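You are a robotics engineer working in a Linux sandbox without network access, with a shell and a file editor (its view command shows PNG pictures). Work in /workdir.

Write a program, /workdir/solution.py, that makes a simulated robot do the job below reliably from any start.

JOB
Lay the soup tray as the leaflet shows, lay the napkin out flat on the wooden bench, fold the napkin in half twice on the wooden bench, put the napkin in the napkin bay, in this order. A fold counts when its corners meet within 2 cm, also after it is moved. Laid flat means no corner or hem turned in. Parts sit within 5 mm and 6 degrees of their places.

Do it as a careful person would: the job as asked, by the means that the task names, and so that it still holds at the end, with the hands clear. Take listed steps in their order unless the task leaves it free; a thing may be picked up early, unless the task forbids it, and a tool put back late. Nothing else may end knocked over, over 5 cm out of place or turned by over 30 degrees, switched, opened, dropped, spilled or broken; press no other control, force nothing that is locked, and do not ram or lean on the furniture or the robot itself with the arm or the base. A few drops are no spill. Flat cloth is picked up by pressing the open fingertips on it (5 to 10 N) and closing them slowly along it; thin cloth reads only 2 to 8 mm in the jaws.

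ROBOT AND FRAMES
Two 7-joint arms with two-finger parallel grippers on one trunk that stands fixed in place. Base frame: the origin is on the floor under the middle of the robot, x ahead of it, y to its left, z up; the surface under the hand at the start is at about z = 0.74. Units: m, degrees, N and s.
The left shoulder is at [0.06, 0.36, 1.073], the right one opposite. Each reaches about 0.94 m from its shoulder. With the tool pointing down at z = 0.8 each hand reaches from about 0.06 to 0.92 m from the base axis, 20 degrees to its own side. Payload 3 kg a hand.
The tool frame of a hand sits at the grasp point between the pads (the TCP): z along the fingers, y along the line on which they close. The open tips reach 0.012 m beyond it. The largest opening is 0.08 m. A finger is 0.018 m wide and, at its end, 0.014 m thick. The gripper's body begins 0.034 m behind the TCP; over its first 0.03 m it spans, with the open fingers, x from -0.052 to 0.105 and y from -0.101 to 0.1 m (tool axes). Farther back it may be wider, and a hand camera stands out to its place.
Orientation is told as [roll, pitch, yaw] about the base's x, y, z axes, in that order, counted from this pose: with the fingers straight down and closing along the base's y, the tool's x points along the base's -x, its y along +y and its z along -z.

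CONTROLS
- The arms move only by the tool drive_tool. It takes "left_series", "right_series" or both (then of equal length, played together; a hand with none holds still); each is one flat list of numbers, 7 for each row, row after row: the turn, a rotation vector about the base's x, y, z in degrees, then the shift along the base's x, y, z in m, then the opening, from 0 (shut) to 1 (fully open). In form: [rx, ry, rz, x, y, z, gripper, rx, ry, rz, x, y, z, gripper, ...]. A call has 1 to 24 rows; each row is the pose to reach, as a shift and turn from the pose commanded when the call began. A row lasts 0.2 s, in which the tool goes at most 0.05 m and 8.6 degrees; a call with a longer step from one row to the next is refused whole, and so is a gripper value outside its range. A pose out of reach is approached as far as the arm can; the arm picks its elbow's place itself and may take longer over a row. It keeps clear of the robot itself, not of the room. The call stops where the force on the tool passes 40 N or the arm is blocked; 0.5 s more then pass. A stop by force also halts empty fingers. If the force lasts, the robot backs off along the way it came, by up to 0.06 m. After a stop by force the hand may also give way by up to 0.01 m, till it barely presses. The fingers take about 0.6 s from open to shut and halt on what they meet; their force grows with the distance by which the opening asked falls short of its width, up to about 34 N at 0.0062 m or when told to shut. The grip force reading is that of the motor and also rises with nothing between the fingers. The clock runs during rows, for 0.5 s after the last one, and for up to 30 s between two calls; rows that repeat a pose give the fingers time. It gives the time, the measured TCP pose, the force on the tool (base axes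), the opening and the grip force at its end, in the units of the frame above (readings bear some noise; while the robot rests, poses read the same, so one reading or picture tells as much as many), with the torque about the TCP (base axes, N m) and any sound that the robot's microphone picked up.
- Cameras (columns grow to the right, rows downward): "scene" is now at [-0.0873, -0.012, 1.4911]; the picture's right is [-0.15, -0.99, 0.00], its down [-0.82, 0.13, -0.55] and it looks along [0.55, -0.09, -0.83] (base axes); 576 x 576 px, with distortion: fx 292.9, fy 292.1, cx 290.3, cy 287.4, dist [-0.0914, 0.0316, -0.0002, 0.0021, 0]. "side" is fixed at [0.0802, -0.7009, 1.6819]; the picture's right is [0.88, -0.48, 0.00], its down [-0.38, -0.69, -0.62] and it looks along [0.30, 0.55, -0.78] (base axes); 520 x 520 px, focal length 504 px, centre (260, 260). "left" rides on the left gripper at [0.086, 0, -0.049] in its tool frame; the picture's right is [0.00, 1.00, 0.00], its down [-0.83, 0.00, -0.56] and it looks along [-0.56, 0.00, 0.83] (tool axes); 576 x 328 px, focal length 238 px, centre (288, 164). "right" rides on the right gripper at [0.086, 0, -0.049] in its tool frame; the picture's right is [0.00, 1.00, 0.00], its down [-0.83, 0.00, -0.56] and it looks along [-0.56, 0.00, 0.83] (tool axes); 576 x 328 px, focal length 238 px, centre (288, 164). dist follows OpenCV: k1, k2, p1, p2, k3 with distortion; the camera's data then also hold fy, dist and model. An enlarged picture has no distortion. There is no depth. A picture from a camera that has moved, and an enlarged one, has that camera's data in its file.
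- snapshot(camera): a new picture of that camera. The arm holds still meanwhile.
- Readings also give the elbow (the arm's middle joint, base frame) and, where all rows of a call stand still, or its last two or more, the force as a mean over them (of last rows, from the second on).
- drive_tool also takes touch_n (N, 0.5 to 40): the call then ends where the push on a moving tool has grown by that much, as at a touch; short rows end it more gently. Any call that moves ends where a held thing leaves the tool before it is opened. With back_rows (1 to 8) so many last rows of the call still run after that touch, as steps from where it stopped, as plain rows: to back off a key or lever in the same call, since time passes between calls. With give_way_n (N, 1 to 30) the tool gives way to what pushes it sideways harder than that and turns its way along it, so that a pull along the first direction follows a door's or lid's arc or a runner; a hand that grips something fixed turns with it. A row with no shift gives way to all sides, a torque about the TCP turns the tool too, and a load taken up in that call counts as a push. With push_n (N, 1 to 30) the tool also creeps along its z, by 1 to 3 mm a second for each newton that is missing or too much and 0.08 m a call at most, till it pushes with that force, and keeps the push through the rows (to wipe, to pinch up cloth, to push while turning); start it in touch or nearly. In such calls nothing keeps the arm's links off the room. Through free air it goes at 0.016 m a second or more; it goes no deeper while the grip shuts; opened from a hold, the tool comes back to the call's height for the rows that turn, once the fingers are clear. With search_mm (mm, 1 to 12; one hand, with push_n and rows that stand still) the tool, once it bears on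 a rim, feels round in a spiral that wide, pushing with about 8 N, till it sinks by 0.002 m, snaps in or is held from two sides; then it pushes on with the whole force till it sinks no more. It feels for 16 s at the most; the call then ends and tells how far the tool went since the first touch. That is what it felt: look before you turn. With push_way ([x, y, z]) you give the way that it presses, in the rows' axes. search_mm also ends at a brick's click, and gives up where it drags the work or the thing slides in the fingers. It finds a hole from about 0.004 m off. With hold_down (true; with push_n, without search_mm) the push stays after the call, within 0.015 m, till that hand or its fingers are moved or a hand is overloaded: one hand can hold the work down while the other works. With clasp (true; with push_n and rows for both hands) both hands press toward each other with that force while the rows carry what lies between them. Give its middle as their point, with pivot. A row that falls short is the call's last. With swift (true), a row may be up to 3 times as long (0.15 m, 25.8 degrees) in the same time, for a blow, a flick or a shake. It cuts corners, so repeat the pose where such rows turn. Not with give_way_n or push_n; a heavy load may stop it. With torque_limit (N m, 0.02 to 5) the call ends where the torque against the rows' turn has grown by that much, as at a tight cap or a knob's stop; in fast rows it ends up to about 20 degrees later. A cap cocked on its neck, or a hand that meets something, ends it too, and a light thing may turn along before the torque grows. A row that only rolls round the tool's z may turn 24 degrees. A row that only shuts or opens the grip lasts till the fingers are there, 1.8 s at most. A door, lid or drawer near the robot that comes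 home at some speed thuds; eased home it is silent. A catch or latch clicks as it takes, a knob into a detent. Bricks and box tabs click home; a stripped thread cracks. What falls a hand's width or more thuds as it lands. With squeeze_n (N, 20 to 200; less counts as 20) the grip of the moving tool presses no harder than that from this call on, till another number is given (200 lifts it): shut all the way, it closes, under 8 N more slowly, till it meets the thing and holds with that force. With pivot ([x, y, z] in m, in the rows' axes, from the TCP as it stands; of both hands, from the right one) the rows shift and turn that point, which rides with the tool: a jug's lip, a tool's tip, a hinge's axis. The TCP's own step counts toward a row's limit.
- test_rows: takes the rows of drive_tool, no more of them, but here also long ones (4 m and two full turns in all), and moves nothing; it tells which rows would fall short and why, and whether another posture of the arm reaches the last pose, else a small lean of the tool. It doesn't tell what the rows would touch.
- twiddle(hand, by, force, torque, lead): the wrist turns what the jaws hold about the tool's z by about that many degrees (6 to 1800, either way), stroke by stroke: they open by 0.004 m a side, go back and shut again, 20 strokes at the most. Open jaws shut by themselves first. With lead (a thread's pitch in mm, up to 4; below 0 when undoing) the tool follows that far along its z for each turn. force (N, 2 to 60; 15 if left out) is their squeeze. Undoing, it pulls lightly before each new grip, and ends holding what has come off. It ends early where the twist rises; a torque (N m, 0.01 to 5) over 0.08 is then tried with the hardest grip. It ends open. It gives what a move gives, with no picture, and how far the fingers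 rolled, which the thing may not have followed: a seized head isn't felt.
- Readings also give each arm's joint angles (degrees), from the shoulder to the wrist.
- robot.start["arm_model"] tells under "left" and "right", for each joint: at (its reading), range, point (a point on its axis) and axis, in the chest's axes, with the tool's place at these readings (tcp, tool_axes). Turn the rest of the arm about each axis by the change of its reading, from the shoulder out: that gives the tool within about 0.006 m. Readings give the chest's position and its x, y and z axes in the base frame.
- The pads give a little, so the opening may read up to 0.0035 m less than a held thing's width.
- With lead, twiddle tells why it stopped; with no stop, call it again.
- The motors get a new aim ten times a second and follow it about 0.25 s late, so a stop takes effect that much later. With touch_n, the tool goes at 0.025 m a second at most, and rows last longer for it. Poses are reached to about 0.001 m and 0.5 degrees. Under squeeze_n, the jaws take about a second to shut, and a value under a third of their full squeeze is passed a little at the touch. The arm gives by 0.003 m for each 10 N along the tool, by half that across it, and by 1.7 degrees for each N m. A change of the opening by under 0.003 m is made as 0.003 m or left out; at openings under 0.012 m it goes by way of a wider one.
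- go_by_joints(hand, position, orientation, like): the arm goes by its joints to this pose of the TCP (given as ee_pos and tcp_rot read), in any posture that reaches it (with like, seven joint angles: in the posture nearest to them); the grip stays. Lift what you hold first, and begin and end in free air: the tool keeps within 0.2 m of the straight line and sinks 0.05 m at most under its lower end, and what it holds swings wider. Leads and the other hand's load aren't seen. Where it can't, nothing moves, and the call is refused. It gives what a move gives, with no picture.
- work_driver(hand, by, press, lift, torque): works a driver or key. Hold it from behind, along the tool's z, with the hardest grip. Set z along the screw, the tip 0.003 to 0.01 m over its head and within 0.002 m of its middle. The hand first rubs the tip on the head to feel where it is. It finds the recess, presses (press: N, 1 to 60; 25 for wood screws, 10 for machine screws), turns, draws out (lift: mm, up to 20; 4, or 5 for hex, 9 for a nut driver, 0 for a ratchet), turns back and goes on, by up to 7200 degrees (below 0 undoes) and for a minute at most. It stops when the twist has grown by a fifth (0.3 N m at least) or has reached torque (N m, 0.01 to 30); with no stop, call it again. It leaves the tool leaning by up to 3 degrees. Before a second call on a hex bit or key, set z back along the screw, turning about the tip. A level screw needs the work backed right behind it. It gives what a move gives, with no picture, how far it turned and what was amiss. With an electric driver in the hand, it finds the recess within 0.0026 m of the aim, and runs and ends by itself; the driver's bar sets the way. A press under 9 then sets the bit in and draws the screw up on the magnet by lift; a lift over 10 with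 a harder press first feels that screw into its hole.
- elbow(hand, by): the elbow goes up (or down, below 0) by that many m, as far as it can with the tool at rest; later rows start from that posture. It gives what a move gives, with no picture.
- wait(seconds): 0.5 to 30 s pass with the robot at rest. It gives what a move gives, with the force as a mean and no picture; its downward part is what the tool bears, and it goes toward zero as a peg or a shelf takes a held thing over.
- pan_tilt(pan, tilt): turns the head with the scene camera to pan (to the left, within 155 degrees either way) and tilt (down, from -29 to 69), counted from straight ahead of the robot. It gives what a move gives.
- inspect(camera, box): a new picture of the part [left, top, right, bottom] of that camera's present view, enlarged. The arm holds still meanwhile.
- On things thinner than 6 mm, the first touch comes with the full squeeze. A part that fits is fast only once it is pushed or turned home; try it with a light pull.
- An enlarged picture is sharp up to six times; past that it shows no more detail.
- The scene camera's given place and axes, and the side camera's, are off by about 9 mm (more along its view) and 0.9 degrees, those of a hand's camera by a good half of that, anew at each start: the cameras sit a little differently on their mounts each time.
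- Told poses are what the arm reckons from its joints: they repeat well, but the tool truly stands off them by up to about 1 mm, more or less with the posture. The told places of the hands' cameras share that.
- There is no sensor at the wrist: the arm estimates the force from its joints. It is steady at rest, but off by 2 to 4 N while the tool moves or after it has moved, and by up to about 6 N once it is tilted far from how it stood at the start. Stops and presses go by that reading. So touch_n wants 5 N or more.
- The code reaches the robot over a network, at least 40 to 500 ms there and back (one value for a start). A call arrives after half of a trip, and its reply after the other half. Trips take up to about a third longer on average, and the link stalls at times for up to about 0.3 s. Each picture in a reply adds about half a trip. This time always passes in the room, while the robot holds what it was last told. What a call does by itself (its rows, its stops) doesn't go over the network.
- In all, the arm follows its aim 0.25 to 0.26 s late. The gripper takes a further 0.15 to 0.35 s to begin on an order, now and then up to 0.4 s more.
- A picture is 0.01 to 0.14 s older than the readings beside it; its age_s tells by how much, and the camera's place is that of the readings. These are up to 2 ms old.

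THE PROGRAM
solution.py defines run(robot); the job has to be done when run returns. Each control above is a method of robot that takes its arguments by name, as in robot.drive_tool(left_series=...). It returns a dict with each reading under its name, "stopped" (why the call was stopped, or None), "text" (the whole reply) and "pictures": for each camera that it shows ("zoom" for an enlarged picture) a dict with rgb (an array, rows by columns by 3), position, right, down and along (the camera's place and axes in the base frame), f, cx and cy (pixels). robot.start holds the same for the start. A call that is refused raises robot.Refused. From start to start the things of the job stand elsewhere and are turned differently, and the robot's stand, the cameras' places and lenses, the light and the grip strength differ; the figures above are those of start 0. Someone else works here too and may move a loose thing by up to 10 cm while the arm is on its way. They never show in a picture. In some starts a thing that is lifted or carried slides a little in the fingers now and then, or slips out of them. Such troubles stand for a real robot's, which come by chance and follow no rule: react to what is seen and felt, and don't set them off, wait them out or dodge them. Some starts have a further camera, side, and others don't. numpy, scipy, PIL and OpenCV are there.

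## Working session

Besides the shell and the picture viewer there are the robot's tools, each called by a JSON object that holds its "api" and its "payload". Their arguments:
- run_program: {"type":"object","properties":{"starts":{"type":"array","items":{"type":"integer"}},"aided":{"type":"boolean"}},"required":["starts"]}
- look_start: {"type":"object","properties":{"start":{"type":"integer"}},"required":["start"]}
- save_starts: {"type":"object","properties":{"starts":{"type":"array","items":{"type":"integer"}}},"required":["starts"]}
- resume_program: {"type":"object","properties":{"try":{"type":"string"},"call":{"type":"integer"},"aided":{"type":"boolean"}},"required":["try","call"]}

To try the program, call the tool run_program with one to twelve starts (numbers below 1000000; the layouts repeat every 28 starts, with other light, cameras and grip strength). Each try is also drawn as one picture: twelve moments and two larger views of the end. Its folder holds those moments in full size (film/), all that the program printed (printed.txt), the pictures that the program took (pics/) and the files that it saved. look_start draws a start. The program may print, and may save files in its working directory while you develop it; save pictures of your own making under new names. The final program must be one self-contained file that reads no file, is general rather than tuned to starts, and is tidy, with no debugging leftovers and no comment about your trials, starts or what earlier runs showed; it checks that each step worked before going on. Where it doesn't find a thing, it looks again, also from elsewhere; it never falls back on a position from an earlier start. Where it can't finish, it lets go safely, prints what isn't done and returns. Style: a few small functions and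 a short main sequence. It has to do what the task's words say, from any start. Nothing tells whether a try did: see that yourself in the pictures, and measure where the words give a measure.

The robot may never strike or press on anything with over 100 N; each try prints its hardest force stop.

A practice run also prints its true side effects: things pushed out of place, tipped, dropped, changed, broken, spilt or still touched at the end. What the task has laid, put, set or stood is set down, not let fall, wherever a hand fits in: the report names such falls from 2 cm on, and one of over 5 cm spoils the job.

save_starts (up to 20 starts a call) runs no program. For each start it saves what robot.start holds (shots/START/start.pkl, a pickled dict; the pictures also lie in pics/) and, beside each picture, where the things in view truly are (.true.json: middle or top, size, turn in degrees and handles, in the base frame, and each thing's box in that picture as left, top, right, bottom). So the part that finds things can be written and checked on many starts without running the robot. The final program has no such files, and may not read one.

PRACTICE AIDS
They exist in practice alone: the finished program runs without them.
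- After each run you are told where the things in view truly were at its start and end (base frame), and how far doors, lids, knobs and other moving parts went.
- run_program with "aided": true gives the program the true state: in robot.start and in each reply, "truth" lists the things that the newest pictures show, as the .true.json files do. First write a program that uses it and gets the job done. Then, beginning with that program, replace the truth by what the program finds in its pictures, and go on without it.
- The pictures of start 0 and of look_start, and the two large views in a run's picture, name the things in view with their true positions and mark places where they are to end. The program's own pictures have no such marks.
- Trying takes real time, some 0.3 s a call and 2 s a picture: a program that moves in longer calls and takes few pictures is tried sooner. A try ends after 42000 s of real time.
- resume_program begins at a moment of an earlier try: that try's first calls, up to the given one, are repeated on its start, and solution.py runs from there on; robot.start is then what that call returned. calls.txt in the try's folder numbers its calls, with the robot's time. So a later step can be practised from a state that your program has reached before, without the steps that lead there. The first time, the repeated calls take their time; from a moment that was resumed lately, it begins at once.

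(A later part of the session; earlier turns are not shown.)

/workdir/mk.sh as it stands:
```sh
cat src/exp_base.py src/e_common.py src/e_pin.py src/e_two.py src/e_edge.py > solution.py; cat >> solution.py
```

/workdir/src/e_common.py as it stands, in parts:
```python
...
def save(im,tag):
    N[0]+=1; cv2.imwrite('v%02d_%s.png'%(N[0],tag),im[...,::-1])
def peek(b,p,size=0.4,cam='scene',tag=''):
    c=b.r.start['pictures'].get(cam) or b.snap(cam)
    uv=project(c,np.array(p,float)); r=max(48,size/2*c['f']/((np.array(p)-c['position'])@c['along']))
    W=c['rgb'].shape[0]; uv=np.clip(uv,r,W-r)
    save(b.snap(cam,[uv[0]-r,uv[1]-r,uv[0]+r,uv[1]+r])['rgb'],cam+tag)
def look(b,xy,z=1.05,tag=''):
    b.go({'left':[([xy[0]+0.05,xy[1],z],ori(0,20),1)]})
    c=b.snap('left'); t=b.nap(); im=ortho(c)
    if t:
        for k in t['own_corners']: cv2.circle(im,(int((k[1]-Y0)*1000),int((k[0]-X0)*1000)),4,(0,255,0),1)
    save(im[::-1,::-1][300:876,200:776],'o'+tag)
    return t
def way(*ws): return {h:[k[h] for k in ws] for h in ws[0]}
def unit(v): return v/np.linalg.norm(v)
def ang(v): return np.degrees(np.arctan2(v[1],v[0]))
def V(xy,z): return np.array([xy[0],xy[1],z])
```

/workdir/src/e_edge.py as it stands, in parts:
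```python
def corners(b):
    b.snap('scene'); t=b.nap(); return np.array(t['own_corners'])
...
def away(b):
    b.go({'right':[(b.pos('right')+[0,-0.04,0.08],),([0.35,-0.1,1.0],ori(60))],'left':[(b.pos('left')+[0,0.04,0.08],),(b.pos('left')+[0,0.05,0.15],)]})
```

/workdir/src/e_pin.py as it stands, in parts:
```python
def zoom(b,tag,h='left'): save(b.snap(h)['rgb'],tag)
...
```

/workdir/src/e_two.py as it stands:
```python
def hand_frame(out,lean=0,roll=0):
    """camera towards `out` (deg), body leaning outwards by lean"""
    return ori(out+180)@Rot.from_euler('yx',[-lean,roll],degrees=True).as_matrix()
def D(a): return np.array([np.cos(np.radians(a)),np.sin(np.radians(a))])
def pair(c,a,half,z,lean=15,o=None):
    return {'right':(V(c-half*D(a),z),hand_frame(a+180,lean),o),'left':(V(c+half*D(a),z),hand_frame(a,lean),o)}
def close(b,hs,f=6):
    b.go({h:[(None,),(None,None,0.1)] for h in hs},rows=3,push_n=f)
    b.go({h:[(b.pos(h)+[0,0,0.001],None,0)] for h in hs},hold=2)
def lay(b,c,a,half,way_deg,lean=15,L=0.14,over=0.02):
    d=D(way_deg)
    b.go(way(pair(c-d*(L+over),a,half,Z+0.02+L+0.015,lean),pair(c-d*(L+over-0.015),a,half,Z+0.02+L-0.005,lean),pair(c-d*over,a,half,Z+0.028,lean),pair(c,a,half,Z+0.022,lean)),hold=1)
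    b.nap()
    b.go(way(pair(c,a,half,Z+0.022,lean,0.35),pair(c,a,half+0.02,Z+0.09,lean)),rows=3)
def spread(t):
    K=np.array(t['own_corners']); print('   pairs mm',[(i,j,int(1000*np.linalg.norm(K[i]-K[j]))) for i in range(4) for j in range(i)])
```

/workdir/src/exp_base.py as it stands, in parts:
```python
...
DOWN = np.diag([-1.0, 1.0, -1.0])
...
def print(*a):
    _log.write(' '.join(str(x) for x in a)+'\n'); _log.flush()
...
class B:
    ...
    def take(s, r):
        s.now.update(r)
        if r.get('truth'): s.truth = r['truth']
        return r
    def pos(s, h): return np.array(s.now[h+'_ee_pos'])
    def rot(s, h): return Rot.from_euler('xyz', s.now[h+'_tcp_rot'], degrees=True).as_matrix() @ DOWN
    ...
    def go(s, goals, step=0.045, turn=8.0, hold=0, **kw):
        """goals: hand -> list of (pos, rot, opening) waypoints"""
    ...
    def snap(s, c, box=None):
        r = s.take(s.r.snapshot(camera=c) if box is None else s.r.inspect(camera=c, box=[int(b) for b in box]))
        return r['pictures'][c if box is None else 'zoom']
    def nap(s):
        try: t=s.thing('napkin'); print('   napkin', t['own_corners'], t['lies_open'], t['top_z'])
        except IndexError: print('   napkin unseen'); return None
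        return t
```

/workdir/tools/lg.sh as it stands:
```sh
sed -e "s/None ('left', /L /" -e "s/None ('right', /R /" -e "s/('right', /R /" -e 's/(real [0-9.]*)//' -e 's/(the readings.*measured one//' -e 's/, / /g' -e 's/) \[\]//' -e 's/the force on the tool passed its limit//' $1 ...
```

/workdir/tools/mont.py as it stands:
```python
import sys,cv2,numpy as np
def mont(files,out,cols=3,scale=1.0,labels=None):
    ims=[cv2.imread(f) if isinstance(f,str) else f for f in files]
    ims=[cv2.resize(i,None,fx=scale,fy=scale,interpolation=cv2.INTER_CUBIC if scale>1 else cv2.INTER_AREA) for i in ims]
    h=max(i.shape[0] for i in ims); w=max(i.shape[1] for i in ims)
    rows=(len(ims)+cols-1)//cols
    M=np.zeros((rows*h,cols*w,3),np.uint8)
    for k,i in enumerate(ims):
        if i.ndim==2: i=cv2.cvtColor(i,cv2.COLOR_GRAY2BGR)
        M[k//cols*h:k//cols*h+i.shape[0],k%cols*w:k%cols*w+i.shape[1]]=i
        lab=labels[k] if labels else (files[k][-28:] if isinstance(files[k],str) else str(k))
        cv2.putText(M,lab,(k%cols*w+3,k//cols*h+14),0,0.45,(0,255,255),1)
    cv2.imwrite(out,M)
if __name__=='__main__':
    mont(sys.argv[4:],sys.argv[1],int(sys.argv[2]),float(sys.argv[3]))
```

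View /workdir/view/m.png

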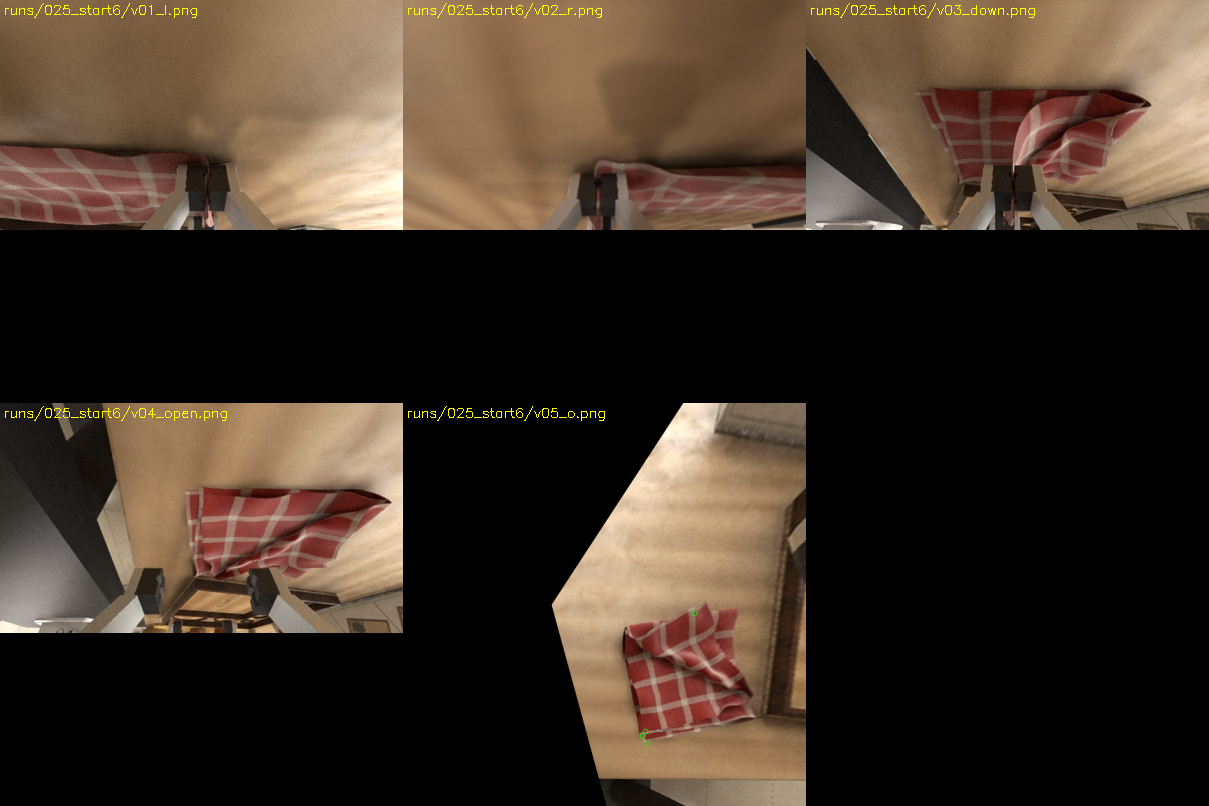

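```bash
cd /workdir; bash mk.sh <<'E'
def rows_for(b,g):
    out={}
    for h,ws in g.items():
        r=[]
        for p,R,*_ in ws: r+=list(Rot.from_matrix(R@b.rot(h).T).as_rotvec(degrees=True))+list(p-b.pos(h))+[1.0]
        out[h+'_series']=[float(x) for x in r]
    return out
def run(robot):
    b=B(robot); a=102
    b.go(pair(np.array([0.55,0.2]),a,0.16,0.95))
    b.go(pair(np.array([0.55,0.25]),a,0.061,0.82))
    print(b.now['text'])
    g=way(*[pair(np.array([x,0.25]),a,0.061,z) for x,z in [(0.5,.82),(.48,.86),(.48,.9),(.48,.95),(.48,1.05)]])
    t=time.time(); r=robot.test_rows(**rows_for(b,g)); print(time.time()-t,r)
    print(robot.start['arm_model'])
    b.go(g); print(b.now['text'])
    save(b.snap('side')['rgb'],'side'); save(b.snap('scene')['rgb'],'scene')
E
```

```text
(no output)
```

{"api": "run_program", "payload": {"starts": [0], "aided": true}}

```text
start 0: the program ran to its end; ended at 8 s after 6 calls; force stops 0; side effects: none; picture: runs/026_start0/film.png
truly, at the start (base frame, m): soup tray middle [0.437, -0.112, 0.751], turned 179.0 degrees; straw bowl stand middle [0.308, -0.379, 0.762], turned -90.0 degrees; clay soup bowl middle [0.313, -0.507, 0.781], turned -90.0 degrees; soup bowl lid middle [0.423, -0.463, 0.771], turned -90.0 degrees; sauce dish middle [0.555, -0.424, 0.767], turned -90.0 degrees; sauce dish middle [0.556, -0.514, 0.767], turned -90.0 degrees; sauce dish middle [0.459, -0.584, 0.762], turned 88.0 degrees; cork coaster middle [0.414, -0.359, 0.757], turned -90.0 degrees; red clay tumbler middle [0.498, -0.358, 0.786], turned -90.0 degrees; salt shaker middle [0.662, -0.369, 0.769], turned -43.0 degrees; napkin middle [0.795, 0.342, 0.754], its own corners [[0.754, 0.314, 0.741], [0.715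, 0.382, 0.741], [0.784, 0.447, 0.75], [0.878, 0.253, 0.741]], 35% lying open; wooden bench top [0.63, -0.1, 0.74], turned -90.0 degrees; napkin bay top [0.499, -0.066, 0.746], turned 179.0 degrees; tray leaflet middle [0.782, -0.052, 0.873], turned -92.0 degrees; table ware board middle [0.42, -0.445, 0.745], turned -90.0 degrees
truly, at the end (base frame, m): soup tray middle [0.437, -0.112, 0.751], turned 179.0 degrees; straw bowl stand middle [0.308, -0.379, 0.762], turned -90.0 degrees; clay soup bowl middle [0.313, -0.507, 0.781], turned -90.0 degrees; soup bowl lid middle [0.423, -0.463, 0.771], turned -90.0 degrees; sauce dish middle [0.555, -0.424, 0.767], turned -90.0 degrees; sauce dish middle [0.556, -0.514, 0.767], turned -90.0 degrees; sauce dish middle [0.459, -0.584, 0.762], turned 88.0 degrees; cork coaster middle [0.414, -0.359, 0.757], turned -90.0 degrees; red clay tumbler middle [0.498, -0.358, 0.786], turned -90.0 degrees; salt shaker middle [0.662, -0.369, 0.769], turned -43.0 degrees; napkin middle [0.795, 0.342, 0.754], its own corners [[0.754, 0.314, 0.741], [0.715, 0.382, 0.741], [0.784, 0.447, 0.75], [0.878, 0.253, 0.741]], 35% lying open; wooden bench top [0.63, -0.1, 0.74], turned -90.0 degrees; napkin bay top [0.499, -0.066, 0.746], turned 179.0 degrees; tray leaflet middle [0.782, -0.052, 0.873], turned -92.0 degrees
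```

```bash
cd /workdir; d=$(ls -d runs/* | tail -1); echo $d; grep -v '^left_\|^right_\|^chest\|^time' $d/log.txt | cut -c1-2500; grep 'joint\|elbow' $d/log.txt | cut -c1-100;  python tools/mont.py view/m.png 2 1.2 $d/v*.png
```

```text
runs/026_start0
go 3.4 (real 24.7) None ('right', [0.5829, 0.0436, 0.9501], [0.1, -14.9, 102.0], [0.1, -0.5, -0.7], 0.08, 0.1) ('left', [0.5163, 0.3566, 0.95], [-0.2, -15.0, -77.9], [0.5, -0.7, -0.1], 0.08, 0.1) []
go 5.0 (real 1.9) None ('right', [0.5629, 0.19, 0.8202], [0.1, -14.8, 102.0], [-0.5, -0.6, 0.0], 0.08, 0.0) ('left', [0.5375, 0.3096, 0.8201], [0.3, -15.2, -78.1], [0.9, -0.3, 1.4], 0.08, 0.0) []
left joints allow a turn about the tool's z of: [100.0, -240.0]
right joints allow a turn about the tool's z of: [40.0, -170.0]
head pan, tilt: [-8.9, 56.5]
0.17241311073303223 {'stopped': None, 'text': 'every row is in reach', 'every row is in reach': '', 'truth': [{'name': 'soup tray', 'centre': [0.437, -0.112, 0.751], 'size': [0.33, 0.3, 0.022], 'yaw': 179.0, 'tilt': 0, 'foot_top_z': [0.74, 0.762]}, {'name': 'straw bowl stand', 'centre': [0.308, -0.379, 0.762], 'size': [0.091, 0.091, 0.024], 'yaw': -90.0, 'tilt': 0, 'foot_top_z': [0.75, 0.774]}, {'name': 'clay soup bowl', 'centre': [0.313, -0.507, 0.781], 'size': [0.104, 0.104, 0.062], 'yaw': -90.0, 'tilt': 0, 'foot_top_z': [0.75, 0.812]}, {'name': 'soup bowl lid', 'centre': [0.423, -0.463, 0.771], 'size': [0.104, 0.104, 0.042], 'yaw': -90.0, 'tilt': 0, 'foot_top_z': [0.75, 0.792]}, {'name': 'sauce dish', 'centre': [0.555, -0.424, 0.767], 'size': [0.052, 0.052, 0.034], 'yaw': -90.0, 'tilt': 0, 'foot_top_z': [0.75, 0.784]}, {'name': 'sauce dish', 'centre': [0.556, -0.514, 0.767], 'size': [0.052, 0.052, 0.034], 'yaw': -90.0, 'tilt': 0, 'foot_top_z': [0.75, 0.784]}, {'name': 'sauce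 dish', 'centre': [0.459, -0.584, 0.762], 'size': [0.052, 0.052, 0.034], 'yaw': 88.0, 'tilt': 19, 'foot_top_z': [0.737, 0.787]}, {'name': 'cork coaster', 'centre': [0.414, -0.359, 0.757], 'size': [0.058, 0.058, 0.015], 'yaw': -90.0, 'tilt': 0, 'foot_top_z': [0.75, 0.765]}, {'name': 'red clay tumbler', 'centre': [0.498, -0.358, 0.786], 'size': [0.056, 0.056, 0.072], 'yaw': -90.0, 'tilt': 0, 'foot_top_z': [0.75, 0.822]}, {'name': 'salt shaker', 'centre': [0.662, -0.369, 0.769], 'size': [0.034, 0.034, 0.058], 'yaw': -43.0, 'tilt': 0, 'foot_top_z': [0.74, 0.798]}, {'name': 'napkin', 'centre': [0.795, 0.342, 0.754], 'corners': [[0.695, 0.316, 0.741], [0.878, 0.253, 0.741], [0.92, 0.379, 0.754], [0.8, 0.472, 0.745]], 'top_z': 0.789, 'own_corners': [[0.754, 0.314, 0.741], [0.715, 0.382, 0.741], [0.784, 0.447, 0.75], [0.878, 0.253, 0.741]], 'lies_open': 0.35}, {'name': 'wooden bench', 'top': [0.63, -0.1, 0.74], 'size': [1.36, 0.78], 'yaw': -90.0}, {'name': 'napkin bay', 'top': [0.499, -0.066, 0.746], 'size': [0.19, 0.19], 'yaw': 179.0}, {'name': 'tray leaflet', 'centre': [0.782, -0.052, 0.873], 'size': [0.42, 0.193, 0.265], 'yaw': -92.0, 'tilt': 0, 'foot_top_z': [0.74, 1.005]}], 'pictures': {}}
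{'left': {'at': [16.99, -9.05, 5.96, 136.94, 1.23, 52.18, 22.16], 'range': [[-164.0, 164.0], [-99.0, 99.0], [-164.0, 164.0], [6.0, 174.0], [-164.0, 164.0], [-33.0, 179.0], [-209.0, 119.0]], 'point': [[0.06, 0.36, 0.0], [0.06, 0.36, 0.0], [0.0125, 0.3745, 0.3121], [0.0875, 0.3426, 0.325], [0.4143, 0.2078, 0.154], [0.4143, 0.2078, 0.154], [0.4956, 0.1746, 0.0468]], 'axis': [[0.0, 0.0, -1.0], [0.2922, 0.9564, 0.0], [0.1504, -0.046, -0.9876], [0.3887, 0.9212, 0.0163], [-0.7305, 0.2974, 0.6148], [0.3766, 0.9264, -0.0006], [0.0021, -0.0002, 1.0]], 'slides': [False, False, False, False, False, False, False], 'tcp': [0.4954, 0.1747, -0.0532], 'tool_axes': [[-1.0, -0.0006, 0.0021], [-0.0006, 1.0, 0.0002], [-0.0021, 0.0002, -1.0]]}, 'right': {'at': [8.76, -0.03, 4.58, 116.95, -0.02, 63.09, 13.39], 'range': [[-164.0, 164.0], [-99.0, 99.0], [-164.0, 164.0], [6.0, 174.0], [-164.0, 164.0], [-33.0, 179.0], [-209.0, 119.0]], 'point': [[0.06, -0.36, 0.0], [0.06, -0.36, 0.0], [0.0598, -0.36, 0.316], [0.1401, -0.341, 0.3161], [0.5096, -0.2534, 0.2158], [0.5096, -0.2534, 0.2158], [0.5952, -0.2332, 0.1088]], 'axis': [[0.0, 0.0, 1.0], [-0.1523, 0.9883, 0.0], [-0.0006, -0.0001, 1.0], [-0.2306, 0.973, 0.0], [0.8677, 0.2056, -0.4526], [-0.2308, 0.973, -0.0004], [0.0001, -0.0003, -1.0]], 'slides': [False, False, False, False, False, False, False], 'tcp': [0.5953, -0.2332, 0.0088], 'tool_axes': [[-1.0, 0.0009, -0.0001], [0.0009, 1.0, -0.0003], [0.0001, -0.0003, -1.0]]}}
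go 7.4 (real 4.2) None ('right', [0.4928, 0.1901, 1.0493], [0.0, -15.3, 101.9], [-0.9, -0.1, -1.5], 0.08, 0.0) ('left', [0.4667, 0.3095, 1.0501], [-0.2, -14.9, -77.8], [1.0, 0.9, -0.3], 0.08, 0.0) []
left joints allow a turn about the tool's z of: [180.0, -230.0]
right joints allow a turn about the tool's z of: [180.0, -180.0]
head pan, tilt: [-8.9, 56.5]
left_joint angles: [18.3, 17.5, -11.6, 140.0, 46.8, 24.6, -113.8]
left_elbow: [0.2281, 0.322, 1.3499]
right_joint angles: [31.2, 51.4, 18.2, 84.0, -2.1, 38.7, -58.5]
right_elbow: [0.3001, -0.185, 1.209]
left joints allow a turn about the tool's z of: [100.0, -240.0]
right joints allow a turn about the tool's z of: [40.0, -170.0]
left_joint angles: [13.1, -24.9, -10.6, 148.6, 12.5, 52.8, -81.9]
left_elbow: [0.006, 0.3881, 1.394]
right_joint angles: [28.4, 24.6, 24.7, 93.6, 2.3, 54.2, -52.9]
right_elbow: [0.2191, -0.2353, 1.3292]
left joints allow a turn about the tool's z of: [180.0, -230.0]
right joints allow a turn about the tool's z of: [180.0, -180.0]
```

View /workdir/view/m.png

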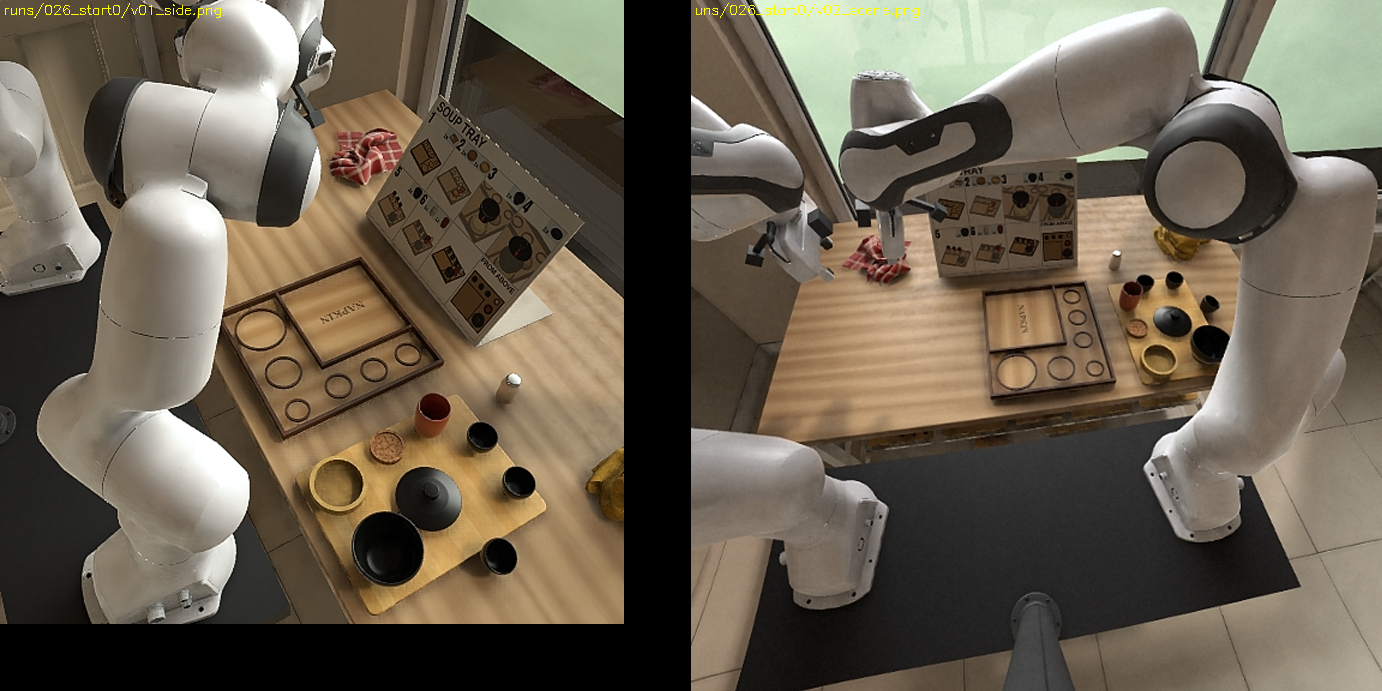

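```bash
cd /workdir; cat >> src/e_edge.py <<'E'
def joints(b): print('   J',b.now['left_joint angles'],b.now['left_elbow'],b.now['right_joint angles'],b.now['right_elbow'])
def byj(b,h,p,R,like):
    e=Rot.from_matrix(R@DOWN).as_euler('xyz',degrees=True)
    r=b.take(b.r.go_by_joints(hand=h,position=[float(x) for x in p],orientation=[float(x) for x in e],like=[float(x) for x in like]))
    print('byj %.1f'%r['time_s'],r['stopped'],r[h+'_ee_pos']); joints(b)
def tipped(g,n,deg):
    """finger tips turned towards n"""
    Q=Rot.from_rotvec(np.radians(deg)*np.array([n[1],-n[0],0])).as_matrix()
    return {h:(v[0],Q@v[1],v[2]) for h,v in g.items()}
def scoop1(b,h,e,n,R,grab=0.028,gap=0.006,f=7,roll=0):
    w=grab+gap; p=e+n*(grab-w/2)
    R=Rot.from_rotvec(np.radians(roll)*np.array([n[1],-n[0],0])).as_matrix()@R
    b.go({h:[(V(p,Z+0.06),R,w/0.08),(V(p,Z+0.023),)]},hold=1)
    b.go({h:[(None,),(b.pos(h)+np.r_[(w/2-0.004)*n,0],None,0.1)]},rows=5,push_n=f)
    b.go({h:[(b.pos(h)+[0,0,0.001],None,0)]},hold=2)
    b.nap()
    return b.pos(h)[:2]
E
bash mk.sh <<'E'
def run(robot):
    b=B(robot); K=corners(b)[:,:2]; joints(b)
    u=unit(K[2]+K[3]-K[0]-K[1]); a=ang(u)+90; v=D(a); n=-u; half=0.061
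    e=K[2:].mean(0)-0.074*v; g=0.028
    byj(b,'left',V(e+half*v,0.9),hand_frame(a),[-10,10,-15,140,0,40,-80])
    pl=scoop1(b,'left',e+half*v,n,hand_frame(a),g,roll=1.5); zoom(b,'l')
    b.go({'left':[(V(pl,Z+0.022),hand_frame(a,15))]})
    byj(b,'right',V(e-0.12*v,0.9),hand_frame(a+180,15),[31,51,10,84,-2,39,-58])
    pr=scoop1(b,'right',e-(half+0.002)*v,n,hand_frame(a+180,15),g); zoom(b,'r','right'); joints(b)
    p=(pl+pr)/2
    f=K[:2].mean(0)-0.074*v; q=f-g*n
    b.go(way(pair(p+0.04*n,a,half,Z+0.07),pair(p+0.11*n,a,half,Z+0.105),tipped(pair(q-0.05*n,a,half,Z+0.075),n,15),tipped(pair(q,a,half,Z+0.034),n,20)),hold=1,step=0.03)
    zoom(b,'down'); b.nap(); joints(b)
    b.go(way(tipped(pair(q,a,half,Z+0.04,15,0.5),n,20),tipped(pair(q,a,half+0.02,Z+0.09),n,20)),rows=3)
    zoom(b,'open')
    b.go(pair(p,a,half+0.1,Z+0.2))
    away(b)
    spread(look(b,(0.45,0.27)))
E
```

```text
(no output)
```

{"api": "resume_program", "payload": {"try": "023_start6", "call": 49, "aided": true}}

```text
start 6: the program ran to its end; ended at 153 s after 20 calls; force stops 0; side effects: none; picture: runs/027_start6/film.png
truly, at the start (base frame, m): soup tray middle [0.454, -0.077, 0.751], turned -97.0 degrees; straw bowl stand middle [0.269, -0.413, 0.762], turned -96.0 degrees; clay soup bowl middle [0.304, -0.546, 0.781], turned -171.0 degrees; soup bowl lid middle [0.432, -0.456, 0.771], turned -88.0 degrees; sauce dish middle [0.563, -0.413, 0.767], turned -88.0 degrees; sauce dish middle [0.541, -0.547, 0.767], turned -50.0 degrees; sauce dish middle [0.429, -0.552, 0.767], turned -81.0 degrees; cork coaster middle [0.42, -0.352, 0.757], turned -88.0 degrees; red clay tumbler middle [0.504, -0.349, 0.786], turned -88.0 degrees; salt shaker middle [0.664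, -0.412, 0.769], turned 148.0 degrees; napkin middle [0.834, 0.411, 0.758], its own corners [[0.805, 0.379, 0.741], [0.777, 0.456, 0.78], [0.783, 0.482, 0.741], [0.909, 0.354, 0.741]], 26% lying open; wooden bench top [0.63, -0.1, 0.74], turned -90.0 degrees; napkin bay top [0.414, -0.01, 0.746], turned -97.0 degrees; tray leaflet middle [0.785, -0.052, 0.873], turned -101.0 degrees; table ware board middle [0.429, -0.438, 0.745], turned -88.0 degrees
truly, at the end (base frame, m): soup tray middle [0.454, -0.077, 0.751], turned -97.0 degrees; straw bowl stand middle [0.269, -0.413, 0.762], turned -96.0 degrees; clay soup bowl middle [0.304, -0.546, 0.781], turned -171.0 degrees; soup bowl lid middle [0.432, -0.456, 0.771], turned -88.0 degrees; sauce dish middle [0.563, -0.413, 0.767], turned -88.0 degrees; sauce dish middle [0.541, -0.547, 0.767], turned -50.0 degrees; sauce dish middle [0.429, -0.552, 0.767], turned -81.0 degrees; cork coaster middle [0.42, -0.352, 0.757], turned -88.0 degrees; red clay tumbler middle [0.504, -0.349, 0.786], turned -88.0 degrees; salt shaker middle [0.664, -0.412, 0.769], turned 148.0 degrees; napkin middle [0.365, 0.21, 0.744], its own corners [[0.281, 0.275, 0.741], [0.291, 0.28, 0.741], [0.282, 0.282, 0.746], [0.423, 0.213, 0.753]], 26% lying open; wooden bench top [0.63, -0.1, 0.74], turned -90.0 degrees; napkin bay top [0.414, -0.01, 0.746], turned -97.0 degrees; table ware board middle [0.429, -0.438, 0.745], turned -88.0 degrees
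```

```bash
cd /workdir; d=$(ls -d runs/* | tail -1); echo $d; bash tools/lg.sh $d/log.txt 200; tail -1 $d/calls.txt; python tools/mont.py view/m.png 3 0.7 $d/v*.png
```

```text
runs/027_start6
   napkin [[0.281 0.268 0.741] [0.291 0.275 0.741] [0.582 0.334 0.745] [0.577 0.331 0.741]] 0.5 0.76
   J [29.6 -1.0 -20.7 120.2 2.5 80.4 8.1] [0.137 0.3501 1.39] [58.3 -22.9 -16.8 152.9 -8.3 49.5 -12.0] [0.054 -0.4151 1.3949]
byj 122.2 None [0.5819 0.3195 0.8993]
   J [6.3 11.0 -1.9 132.8 0.7 35.9 -74.6] [0.2009 0.3469 1.3669] [58.3 -22.9 -16.8 152.9 -8.3 49.5 -12.0] [0.054 -0.4151 1.3949]
go 123.8  L [0.5718 0.3176 0.7629] [-1.7 0.2 -78.0] [0.6 2.2 -0.6] 0.0337 0.2
go 127.0  L [0.5598 0.3152 0.754] [-1.5 0.0 -78.1] [1.9 0.8 4.6] 0.0026 4.0
go 128.2  L [0.56 0.3152 0.754] [-1.8 0.1 -78.1] [1.4 0.9 5.3] 0.0022 23.4
   napkin [[0.283 0.269 0.741] [0.293 0.276 0.741] [0.559 0.324 0.764] [0.568 0.327 0.74]] 0.48 0.764
go 129.3  L [0.559 0.3148 0.7601] [0.2 -14.9 -78.2] [-1.0 0.2 -2.4] 0.0022 22.8
byj 132.2 None [0.6189 0.1431 0.9004]
   J [-20.2 30.8 22.4 136.5 16.2 12.1 -94.9] [0.2839 0.409 1.305] [26.3 45.1 17.6 81.4 1.5 48.2 -64.5] [0.2988 -0.2141 1.24]
go 134.3  R [0.5967 0.1959 0.7627] [-0.2 -14.7 101.9] [-1.8 -2.4 -0.6] 0.035 0.2
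go 137.5  R [0.5844 0.1974 0.7552] [-0.1 -15.2 101.8] [-0.1 -0.8 5.7] 0.0077 0.1
go 138.6  R [0.584 0.1972 0.7552] [-0.2 -15.2 101.8] [-1.2 -1.5 4.5] 0.0029 17.7
   napkin [[0.284 0.267 0.741] [0.295 0.274 0.741] [0.557 0.327 0.767] [0.576 0.332 0.741]] 0.48 0.767
   J [-20.1 30.9 22.3 136.3 16.1 12.2 -94.8] [0.285 0.4089 1.3051] [33.2 62.2 16.1 73.7 -1.4 37.5 -60.8] [0.3118 -0.168 1.1499]
go 142.1  R [0.3399 0.144 0.77] [20.8 -14.0 96.4] [-1.3 -0.8 -0.5] 0.0029 17.9) ('left' [0.3151 0.2644 0.7736] [-20.8 -14.0 -72.9] [-0.8 0.2 -0.7] 0.0022 23.0
   napkin [[0.281 0.275 0.741] [0.291 0.28 0.741] [0.316 0.276 0.78] [0.422 0.213 0.758]] 0.26 0.78
   J [-29.3 12.7 42.1 165.9 40.3 21.1 -102.3] [0.1999 0.375 1.3681] [27.1 41.1 29.3 116.5 10.2 32.4 -56.9] [0.2751 -0.205 1.2642]
go 144.1  R [0.345 0.1259 0.8304] [20.7 -14.0 96.4] [-0.4 -1.5 -2.1] 0.0396 0.0) ('left' [0.3123 0.2842 0.8294] [-20.7 -14.1 -72.9] [-0.8 0.2 -1.1] 0.04 0.0
go 147.0  R [0.6049 0.0984 0.9401] [-0.2 -14.9 102.0] [-1.4 -2.1 -1.2] 0.0396 0.0) ('left' [0.539 0.413 0.9408] [0.0 -15.1 -78.6] [-1.0 1.1 -1.3] 0.04 0.2
go 150.1  R [0.35 -0.1 1.0002] [-0.1 0.0 60.0] [-1.2 -1.4 -0.7] 0.0396 0.1) ('left' [0.5397 0.4642 1.0907] [0.0 -15.1 -78.6] [-1.9 -0.8 0.1] 0.04 0.1
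go 152.9  L [0.4998 0.2699 1.0498] [0.6 20.2 0.4] [0.8 1.8 -1.0] 0.0801 0.1
   napkin [[0.281 0.275 0.741] [0.291 0.28 0.741] [0.282 0.282 0.746] [0.423 0.213 0.753]] 0.26 0.765
   pairs mm [(1 0 11) (2 0 8) (2 1 10) (3 0 155) (3 1 148) (3 2 157)]
69 153.0 s snapshot
```

View /workdir/view/m.png

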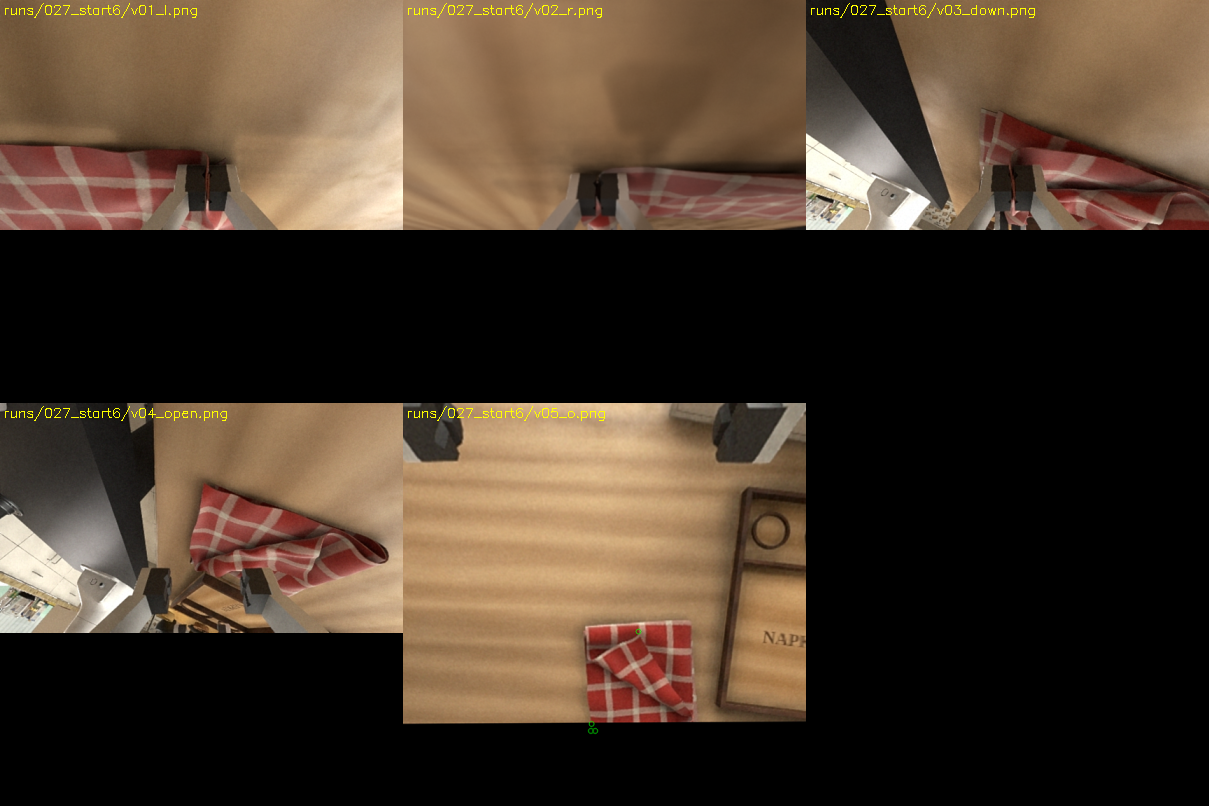

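```bash
cd /workdir; bash mk.sh <<'E'
def run(robot):
    b=B(robot); K=corners(b)[:,:2]
    u=unit(K[2]+K[3]-K[0]-K[1]); a=ang(u)+90; v=D(a); n=-u; half=0.060
    e=K[2:].mean(0)-0.074*v; g=0.044
    byj(b,'left',V(e+half*v,0.9),hand_frame(a),[-10,10,-15,140,0,40,-80])
    pl=scoop1(b,'left',e+half*v,n,hand_frame(a),g,gap=0.004,roll=2); zoom(b,'l')
    b.go({'left':[(V(pl,Z+0.022),hand_frame(a,15))]})
    byj(b,'right',V(e-0.12*v,0.9),hand_frame(a+180,15),[31,51,10,84,-2,39,-58])
    pr=scoop1(b,'right',e-(half+0.003)*v,n,hand_frame(a+180,15),g); zoom(b,'r','right')
    p=(pl+pr)/2
    top=Z+0.012+0.30-g; h=e-0.01*u
    b.go(way(pair(p+0.10*n,a,half,top-0.1),pair(h+0.03*n,a,half,top+0.03),pair(h,a,half,top+0.02)),hold=3)
    peek(b,V(h,0.9),0.45); b.nap(); joints(b)
    b.go(way(pair(h+0.015*n,a,half,top-0.005),pair(h+0.175*n,a,half,top-0.16)),hold=1,step=0.03)
    Q=corners(b)[:,:2]; zoom(b,'mid'); peek(b,V(h+0.1*n,0.8),0.4)
    q=Q[:2].mean(0)+p-K[2:].mean(0)
    b.go(way(pair(q+0.012*n,a,half,Z+0.034),pair(q,a,half,Z+0.024)),hold=1,step=0.03)
    zoom(b,'down'); b.nap()
    b.go(way(pair(q-0.012*n,a,half,Z+0.028,15,0.5),pair(q-0.02*n,a,half+0.02,Z+0.08)),rows=3)
    zoom(b,'open')
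    away(b)
    spread(look(b,(0.48,0.27)))
E
```

```text
(no output)
```

{"api": "resume_program", "payload": {"try": "023_start6", "call": 49, "aided": true}}

```text
start 6: the program ran to its end; ended at 156 s after 27 calls; force stops 0; side effects: none; picture: runs/028_start6/film.png
truly, at the start (base frame, m): soup tray middle [0.454, -0.077, 0.751], turned -97.0 degrees; straw bowl stand middle [0.269, -0.413, 0.762], turned -96.0 degrees; clay soup bowl middle [0.304, -0.546, 0.781], turned -171.0 degrees; soup bowl lid middle [0.432, -0.456, 0.771], turned -88.0 degrees; sauce dish middle [0.563, -0.413, 0.767], turned -88.0 degrees; sauce dish middle [0.541, -0.547, 0.767], turned -50.0 degrees; sauce dish middle [0.429, -0.552, 0.767], turned -81.0 degrees; cork coaster middle [0.42, -0.352, 0.757], turned -88.0 degrees; red clay tumbler middle [0.504, -0.349, 0.786], turned -88.0 degrees; salt shaker middle [0.664, -0.412, 0.769], turned 148.0 degrees; napkin middle [0.834, 0.411, 0.758], its own corners [[0.805, 0.379, 0.741], [0.777, 0.456, 0.78], [0.783, 0.482, 0.741], [0.909, 0.354, 0.741]], 26% lying open; wooden bench top [0.63, -0.1, 0.74], turned -90.0 degrees; napkin bay top [0.414, -0.01, 0.746], turned -97.0 degrees; tray leaflet middle [0.785, -0.052, 0.873], turned -101.0 degrees; table ware board middle [0.429, -0.438, 0.745], turned -88.0 degrees
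truly, at the end (base frame, m): soup tray middle [0.454, -0.077, 0.751], turned -97.0 degrees; straw bowl stand middle [0.269, -0.413, 0.762], turned -96.0 degrees; clay soup bowl middle [0.304, -0.546, 0.781], turned -171.0 degrees; soup bowl lid middle [0.432, -0.456, 0.771], turned -88.0 degrees; sauce dish middle [0.563, -0.413, 0.767], turned -88.0 degrees; sauce dish middle [0.541, -0.547, 0.767], turned -50.0 degrees; sauce dish middle [0.429, -0.552, 0.767], turned -81.0 degrees; cork coaster middle [0.42, -0.352, 0.757], turned -88.0 degrees; red clay tumbler middle [0.504, -0.349, 0.786], turned -88.0 degrees; salt shaker middle [0.664, -0.412, 0.769], turned 148.0 degrees; napkin middle [0.538, 0.271, 0.753], its own corners [[0.607, 0.344, 0.741], [0.576, 0.355, 0.746], [0.57, 0.338, 0.743], [0.562, 0.332, 0.745]], 22% lying open; wooden bench top [0.63, -0.1, 0.74], turned -90.0 degrees; napkin bay top [0.414, -0.01, 0.746], turned -97.0 degrees; table ware board middle [0.429, -0.438, 0.745], turned -88.0 degrees
```

```bash
cd /workdir; d=$(ls -d runs/* | tail -1); echo $d; bash tools/lg.sh $d/log.txt 200; tail -1 $d/calls.txt; python tools/mont.py view/m.png 4 0.6 $d/v*.png
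```

```text
runs/028_start6
   napkin [[0.281 0.268 0.741] [0.291 0.275 0.741] [0.582 0.334 0.745] [0.577 0.331 0.741]] 0.5 0.76
byj 122.2 None [0.5829 0.3185 0.8995]
   J [6.4 11.3 -1.9 132.4 0.7 36.3 -74.3] [0.2019 0.3469 1.3669] [58.3 -22.9 -16.8 152.9 -8.3 49.5 -11.9] [0.054 -0.4151 1.3949]
go 123.8  L [0.5617 0.3148 0.7628] [-2.0 0.1 -78.3] [0.3 1.6 0.3] 0.0475 0.2
go 127.1  L [0.5437 0.3112 0.754] [-1.7 0.0 -78.3] [1.0 0.6 7.1] 0.011 12.8
go 128.3  L [0.5435 0.311 0.7544] [-2.0 0.1 -78.4] [-1.2 -1.3 6.1] 0.0026 23.2
   napkin [[0.281 0.268 0.741] [0.291 0.275 0.741] [0.541 0.323 0.74] [0.541 0.319 0.742]] 0.46 0.771
go 129.4  L [0.543 0.31 0.7597] [0.0 -14.8 -78.3] [-0.8 -0.7 -1.0] 0.0026 22.8
byj 132.2 None [0.6185 0.1431 0.8998]
   J [-21.2 29.9 23.9 139.2 16.4 10.4 -94.7] [0.28 0.4091 1.3091] [26.7 44.8 17.1 81.8 1.7 47.8 -64.3] [0.2982 -0.2131 1.241]
go 134.5  R [0.5899 0.1936 0.7631] [0.2 -15.1 101.9] [-1.7 -2.2 -0.2] 0.0502 0.1
go 137.1  R [0.5707 0.1932 0.7541] [-0.1 -15.1 102.1] [0.6 -1.6 2.5] 0.0068 0.0
go 138.3  R [0.5685 0.1931 0.754] [-0.1 -15.1 102.1] [-2.9 -2.3 3.6] 0.0018 17.3
   napkin [[0.281 0.268 0.741] [0.291 0.275 0.741] [0.542 0.319 0.743] [0.542 0.316 0.745]] 0.44 0.78
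go 141.6  R [0.5965 0.199 1.0256] [0.2 -14.9 101.5] [-2.4 -0.6 -0.9] 0.0018 17.5) ('left' [0.5726 0.3169 1.0273] [-0.1 -15.0 -78.1] [-1.2 1.0 -0.6] 0.0026 23.5
   napkin [[0.583 0.345 0.743] [0.562 0.346 0.767] [0.572 0.325 1.011] [0.572 0.322 1.013]] 0.08 1.046
   J [-36.2 -5.0 36.7 131.1 22.6 51.9 -91.5] [0.1199 0.343 1.394] [30.6 42.3 19.8 67.7 -0.7 63.7 -56.7] [0.2781 -0.199 1.2542]
go 144.4  R [0.426 0.1636 0.8483] [0.1 -15.1 101.9] [-0.8 -1.3 -1.0] 0.0015 16.9) ('left' [0.4007 0.2814 0.848] [-0.1 -14.9 -78.1] [0.5 -0.1 0.4] 0.0026 23.2
   napkin [[0.607 0.338 0.742] [0.57 0.349 0.753] [0.4 0.289 0.832] [0.4 0.286 0.834]] 0.28 0.868
go 147.1  R [0.5769 0.204 0.7636] [0.1 -15.1 101.9] [-1.8 -0.1 -0.4] 0.0015 17.3) ('left' [0.553 0.3214 0.7643] [0.0 -15.0 -78.2] [-0.4 -0.3 -1.0] 0.0026 23.0
   napkin [[0.609 0.341 0.741] [0.575 0.352 0.754] [0.552 0.329 0.747] [0.552 0.326 0.749]] 0.21 0.789
go 149.2  R [0.6005 0.1895 0.8207] [-0.3 -15.0 101.6] [-0.1 -2.1 -1.3] 0.0405 0.0) ('left' [0.5682 0.3454 0.8198] [0.0 -15.0 -78.2] [-0.3 0.2 -1.4] 0.0396 0.0
go 152.8  R [0.3502 -0.0996 0.9989] [0.2 0.2 60.0] [-1.6 -0.7 -0.1] 0.0405 0.1) ('left' [0.5682 0.3951 0.9707] [0.0 -15.0 -78.2] [-1.7 0.3 -0.6] 0.0396 0.2
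go 155.6  L [0.5301 0.2702 1.0491] [0.1 19.7 0.2] [0.5 0.1 -1.9] 0.0794 0.2
   napkin [[0.607 0.344 0.741] [0.576 0.355 0.746] [0.57 0.338 0.743] [0.562 0.332 0.745]] 0.22 0.787
   pairs mm [(1 0 33) (2 0 37) (2 1 18) (3 0 46) (3 1 26) (3 2 10)]
76 155.7 s snapshot
```

View /workdir/view/m.png

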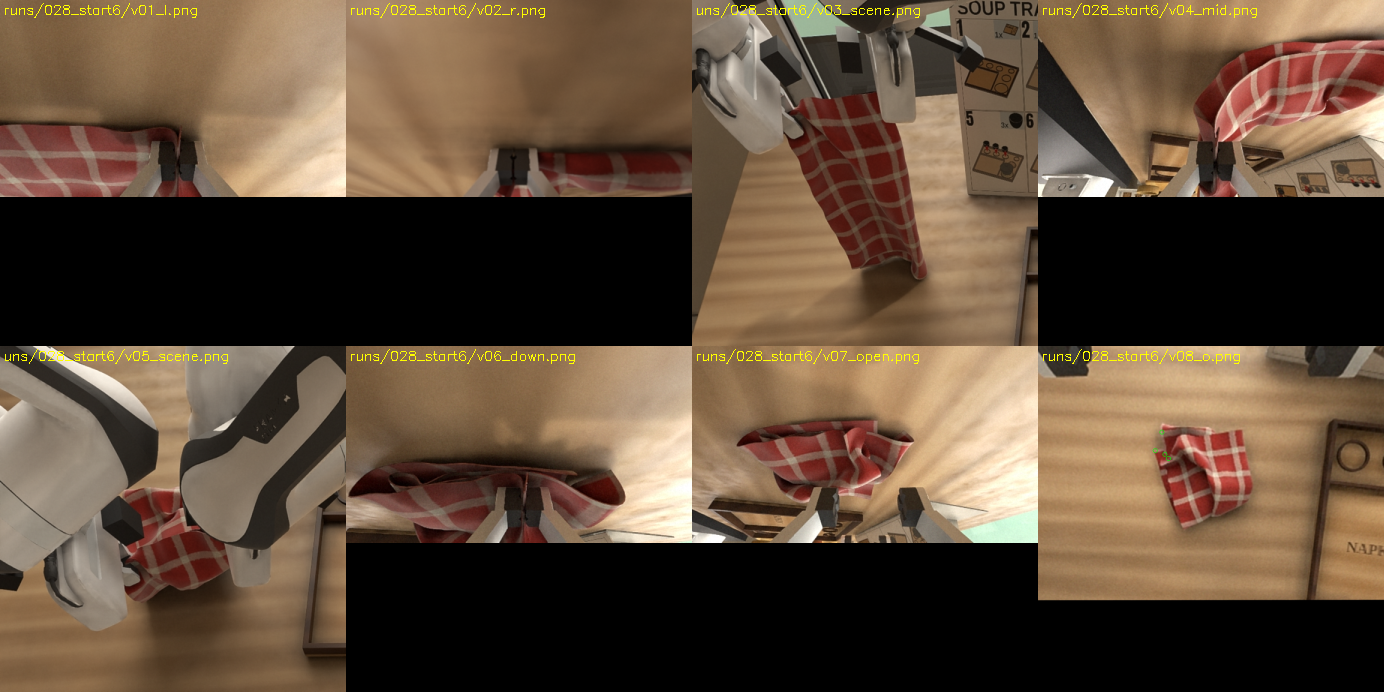

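```bash
cd /workdir; bash mk.sh <<'E'
def run(robot):
    b=B(robot); K=corners(b)[:,:2]
    u=unit(K[2]+K[3]-K[0]-K[1]); a=ang(u)+90; v=D(a); n=-u; half=0.0655
    c=K.mean(0)-0.078*v
    byj(b,'left',V(c+0.12*v,0.9),hand_frame(a,15),[-10,10,-15,140,0,40,-80])
    byj(b,'right',V(c-0.12*v,0.9),hand_frame(a+180,15),[31,51,10,84,-2,39,-58])
    b.go(way(pair(c,a,half+0.003,Z+0.06,15,0.95),pair(c,a,half+0.003,Z+0.024)),hold=1)
    zoom(b,'r','right'); zoom(b,'l')
    b.go({h:[(None,),(None,None,0.1)] for h in ('left','right')},rows=6,push_n=6)
    b.go({h:[(b.pos(h)+[0,0,0.001],None,0)] for h in ('left','right')},hold=2)
    b.nap(); zoom(b,'r','right'); zoom(b,'l')
    b.go(pair(c,a,half,0.92),hold=2); b.nap(); zoom(b,'hang')
    lay(b,c+0.11*u,a,half,a-90,L=0.12)
    away(b)
    spread(look(b,(0.48,0.27)))
E
```

```text
(no output)
```

{"api": "resume_program", "payload": {"try": "023_start6", "call": 49, "aided": true}}

```text
start 6: the program ran to its end; ended at 151 s after 17 calls; force stops 0; side effects: none; picture: runs/029_start6/film.png
truly, at the start (base frame, m): soup tray middle [0.454, -0.077, 0.751], turned -97.0 degrees; straw bowl stand middle [0.269, -0.413, 0.762], turned -96.0 degrees; clay soup bowl middle [0.304, -0.546, 0.781], turned -171.0 degrees; soup bowl lid middle [0.432, -0.456, 0.771], turned -88.0 degrees; sauce dish middle [0.563, -0.413, 0.767], turned -88.0 degrees; sauce dish middle [0.541, -0.547, 0.767], turned -50.0 degrees; sauce dish middle [0.429, -0.552, 0.767], turned -81.0 degrees; cork coaster middle [0.42, -0.352, 0.757], turned -88.0 degrees; red clay tumbler middle [0.504, -0.349, 0.786], turned -88.0 degrees; salt shaker middle [0.664, -0.412, 0.769], turned 148.0 degrees; napkin middle [0.834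, 0.411, 0.758], its own corners [[0.805, 0.379, 0.741], [0.777, 0.456, 0.78], [0.783, 0.482, 0.741], [0.909, 0.354, 0.741]], 26% lying open; wooden bench top [0.63, -0.1, 0.74], turned -90.0 degrees; napkin bay top [0.414, -0.01, 0.746], turned -97.0 degrees; tray leaflet middle [0.785, -0.052, 0.873], turned -101.0 degrees; table ware board middle [0.429, -0.438, 0.745], turned -88.0 degrees
truly, at the end (base frame, m): soup tray middle [0.454, -0.077, 0.751], turned -97.0 degrees; straw bowl stand middle [0.269, -0.413, 0.762], turned -96.0 degrees; clay soup bowl middle [0.304, -0.546, 0.781], turned -171.0 degrees; soup bowl lid middle [0.432, -0.456, 0.771], turned -88.0 degrees; sauce dish middle [0.563, -0.413, 0.767], turned -88.0 degrees; sauce dish middle [0.541, -0.547, 0.767], turned -50.0 degrees; sauce dish middle [0.429, -0.552, 0.767], turned -81.0 degrees; cork coaster middle [0.42, -0.352, 0.757], turned -88.0 degrees; red clay tumbler middle [0.504, -0.349, 0.786], turned -88.0 degrees; salt shaker middle [0.664, -0.412, 0.769], turned 148.0 degrees; napkin middle [0.512, 0.248, 0.744], its own corners [[0.42, 0.304, 0.741], [0.435, 0.316, 0.741], [0.432, 0.299, 0.741], [0.427, 0.289, 0.741]], 28% lying open; wooden bench top [0.63, -0.1, 0.74], turned -90.0 degrees; napkin bay top [0.414, -0.01, 0.746], turned -97.0 degrees; table ware board middle [0.429, -0.438, 0.745], turned -88.0 degrees
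```

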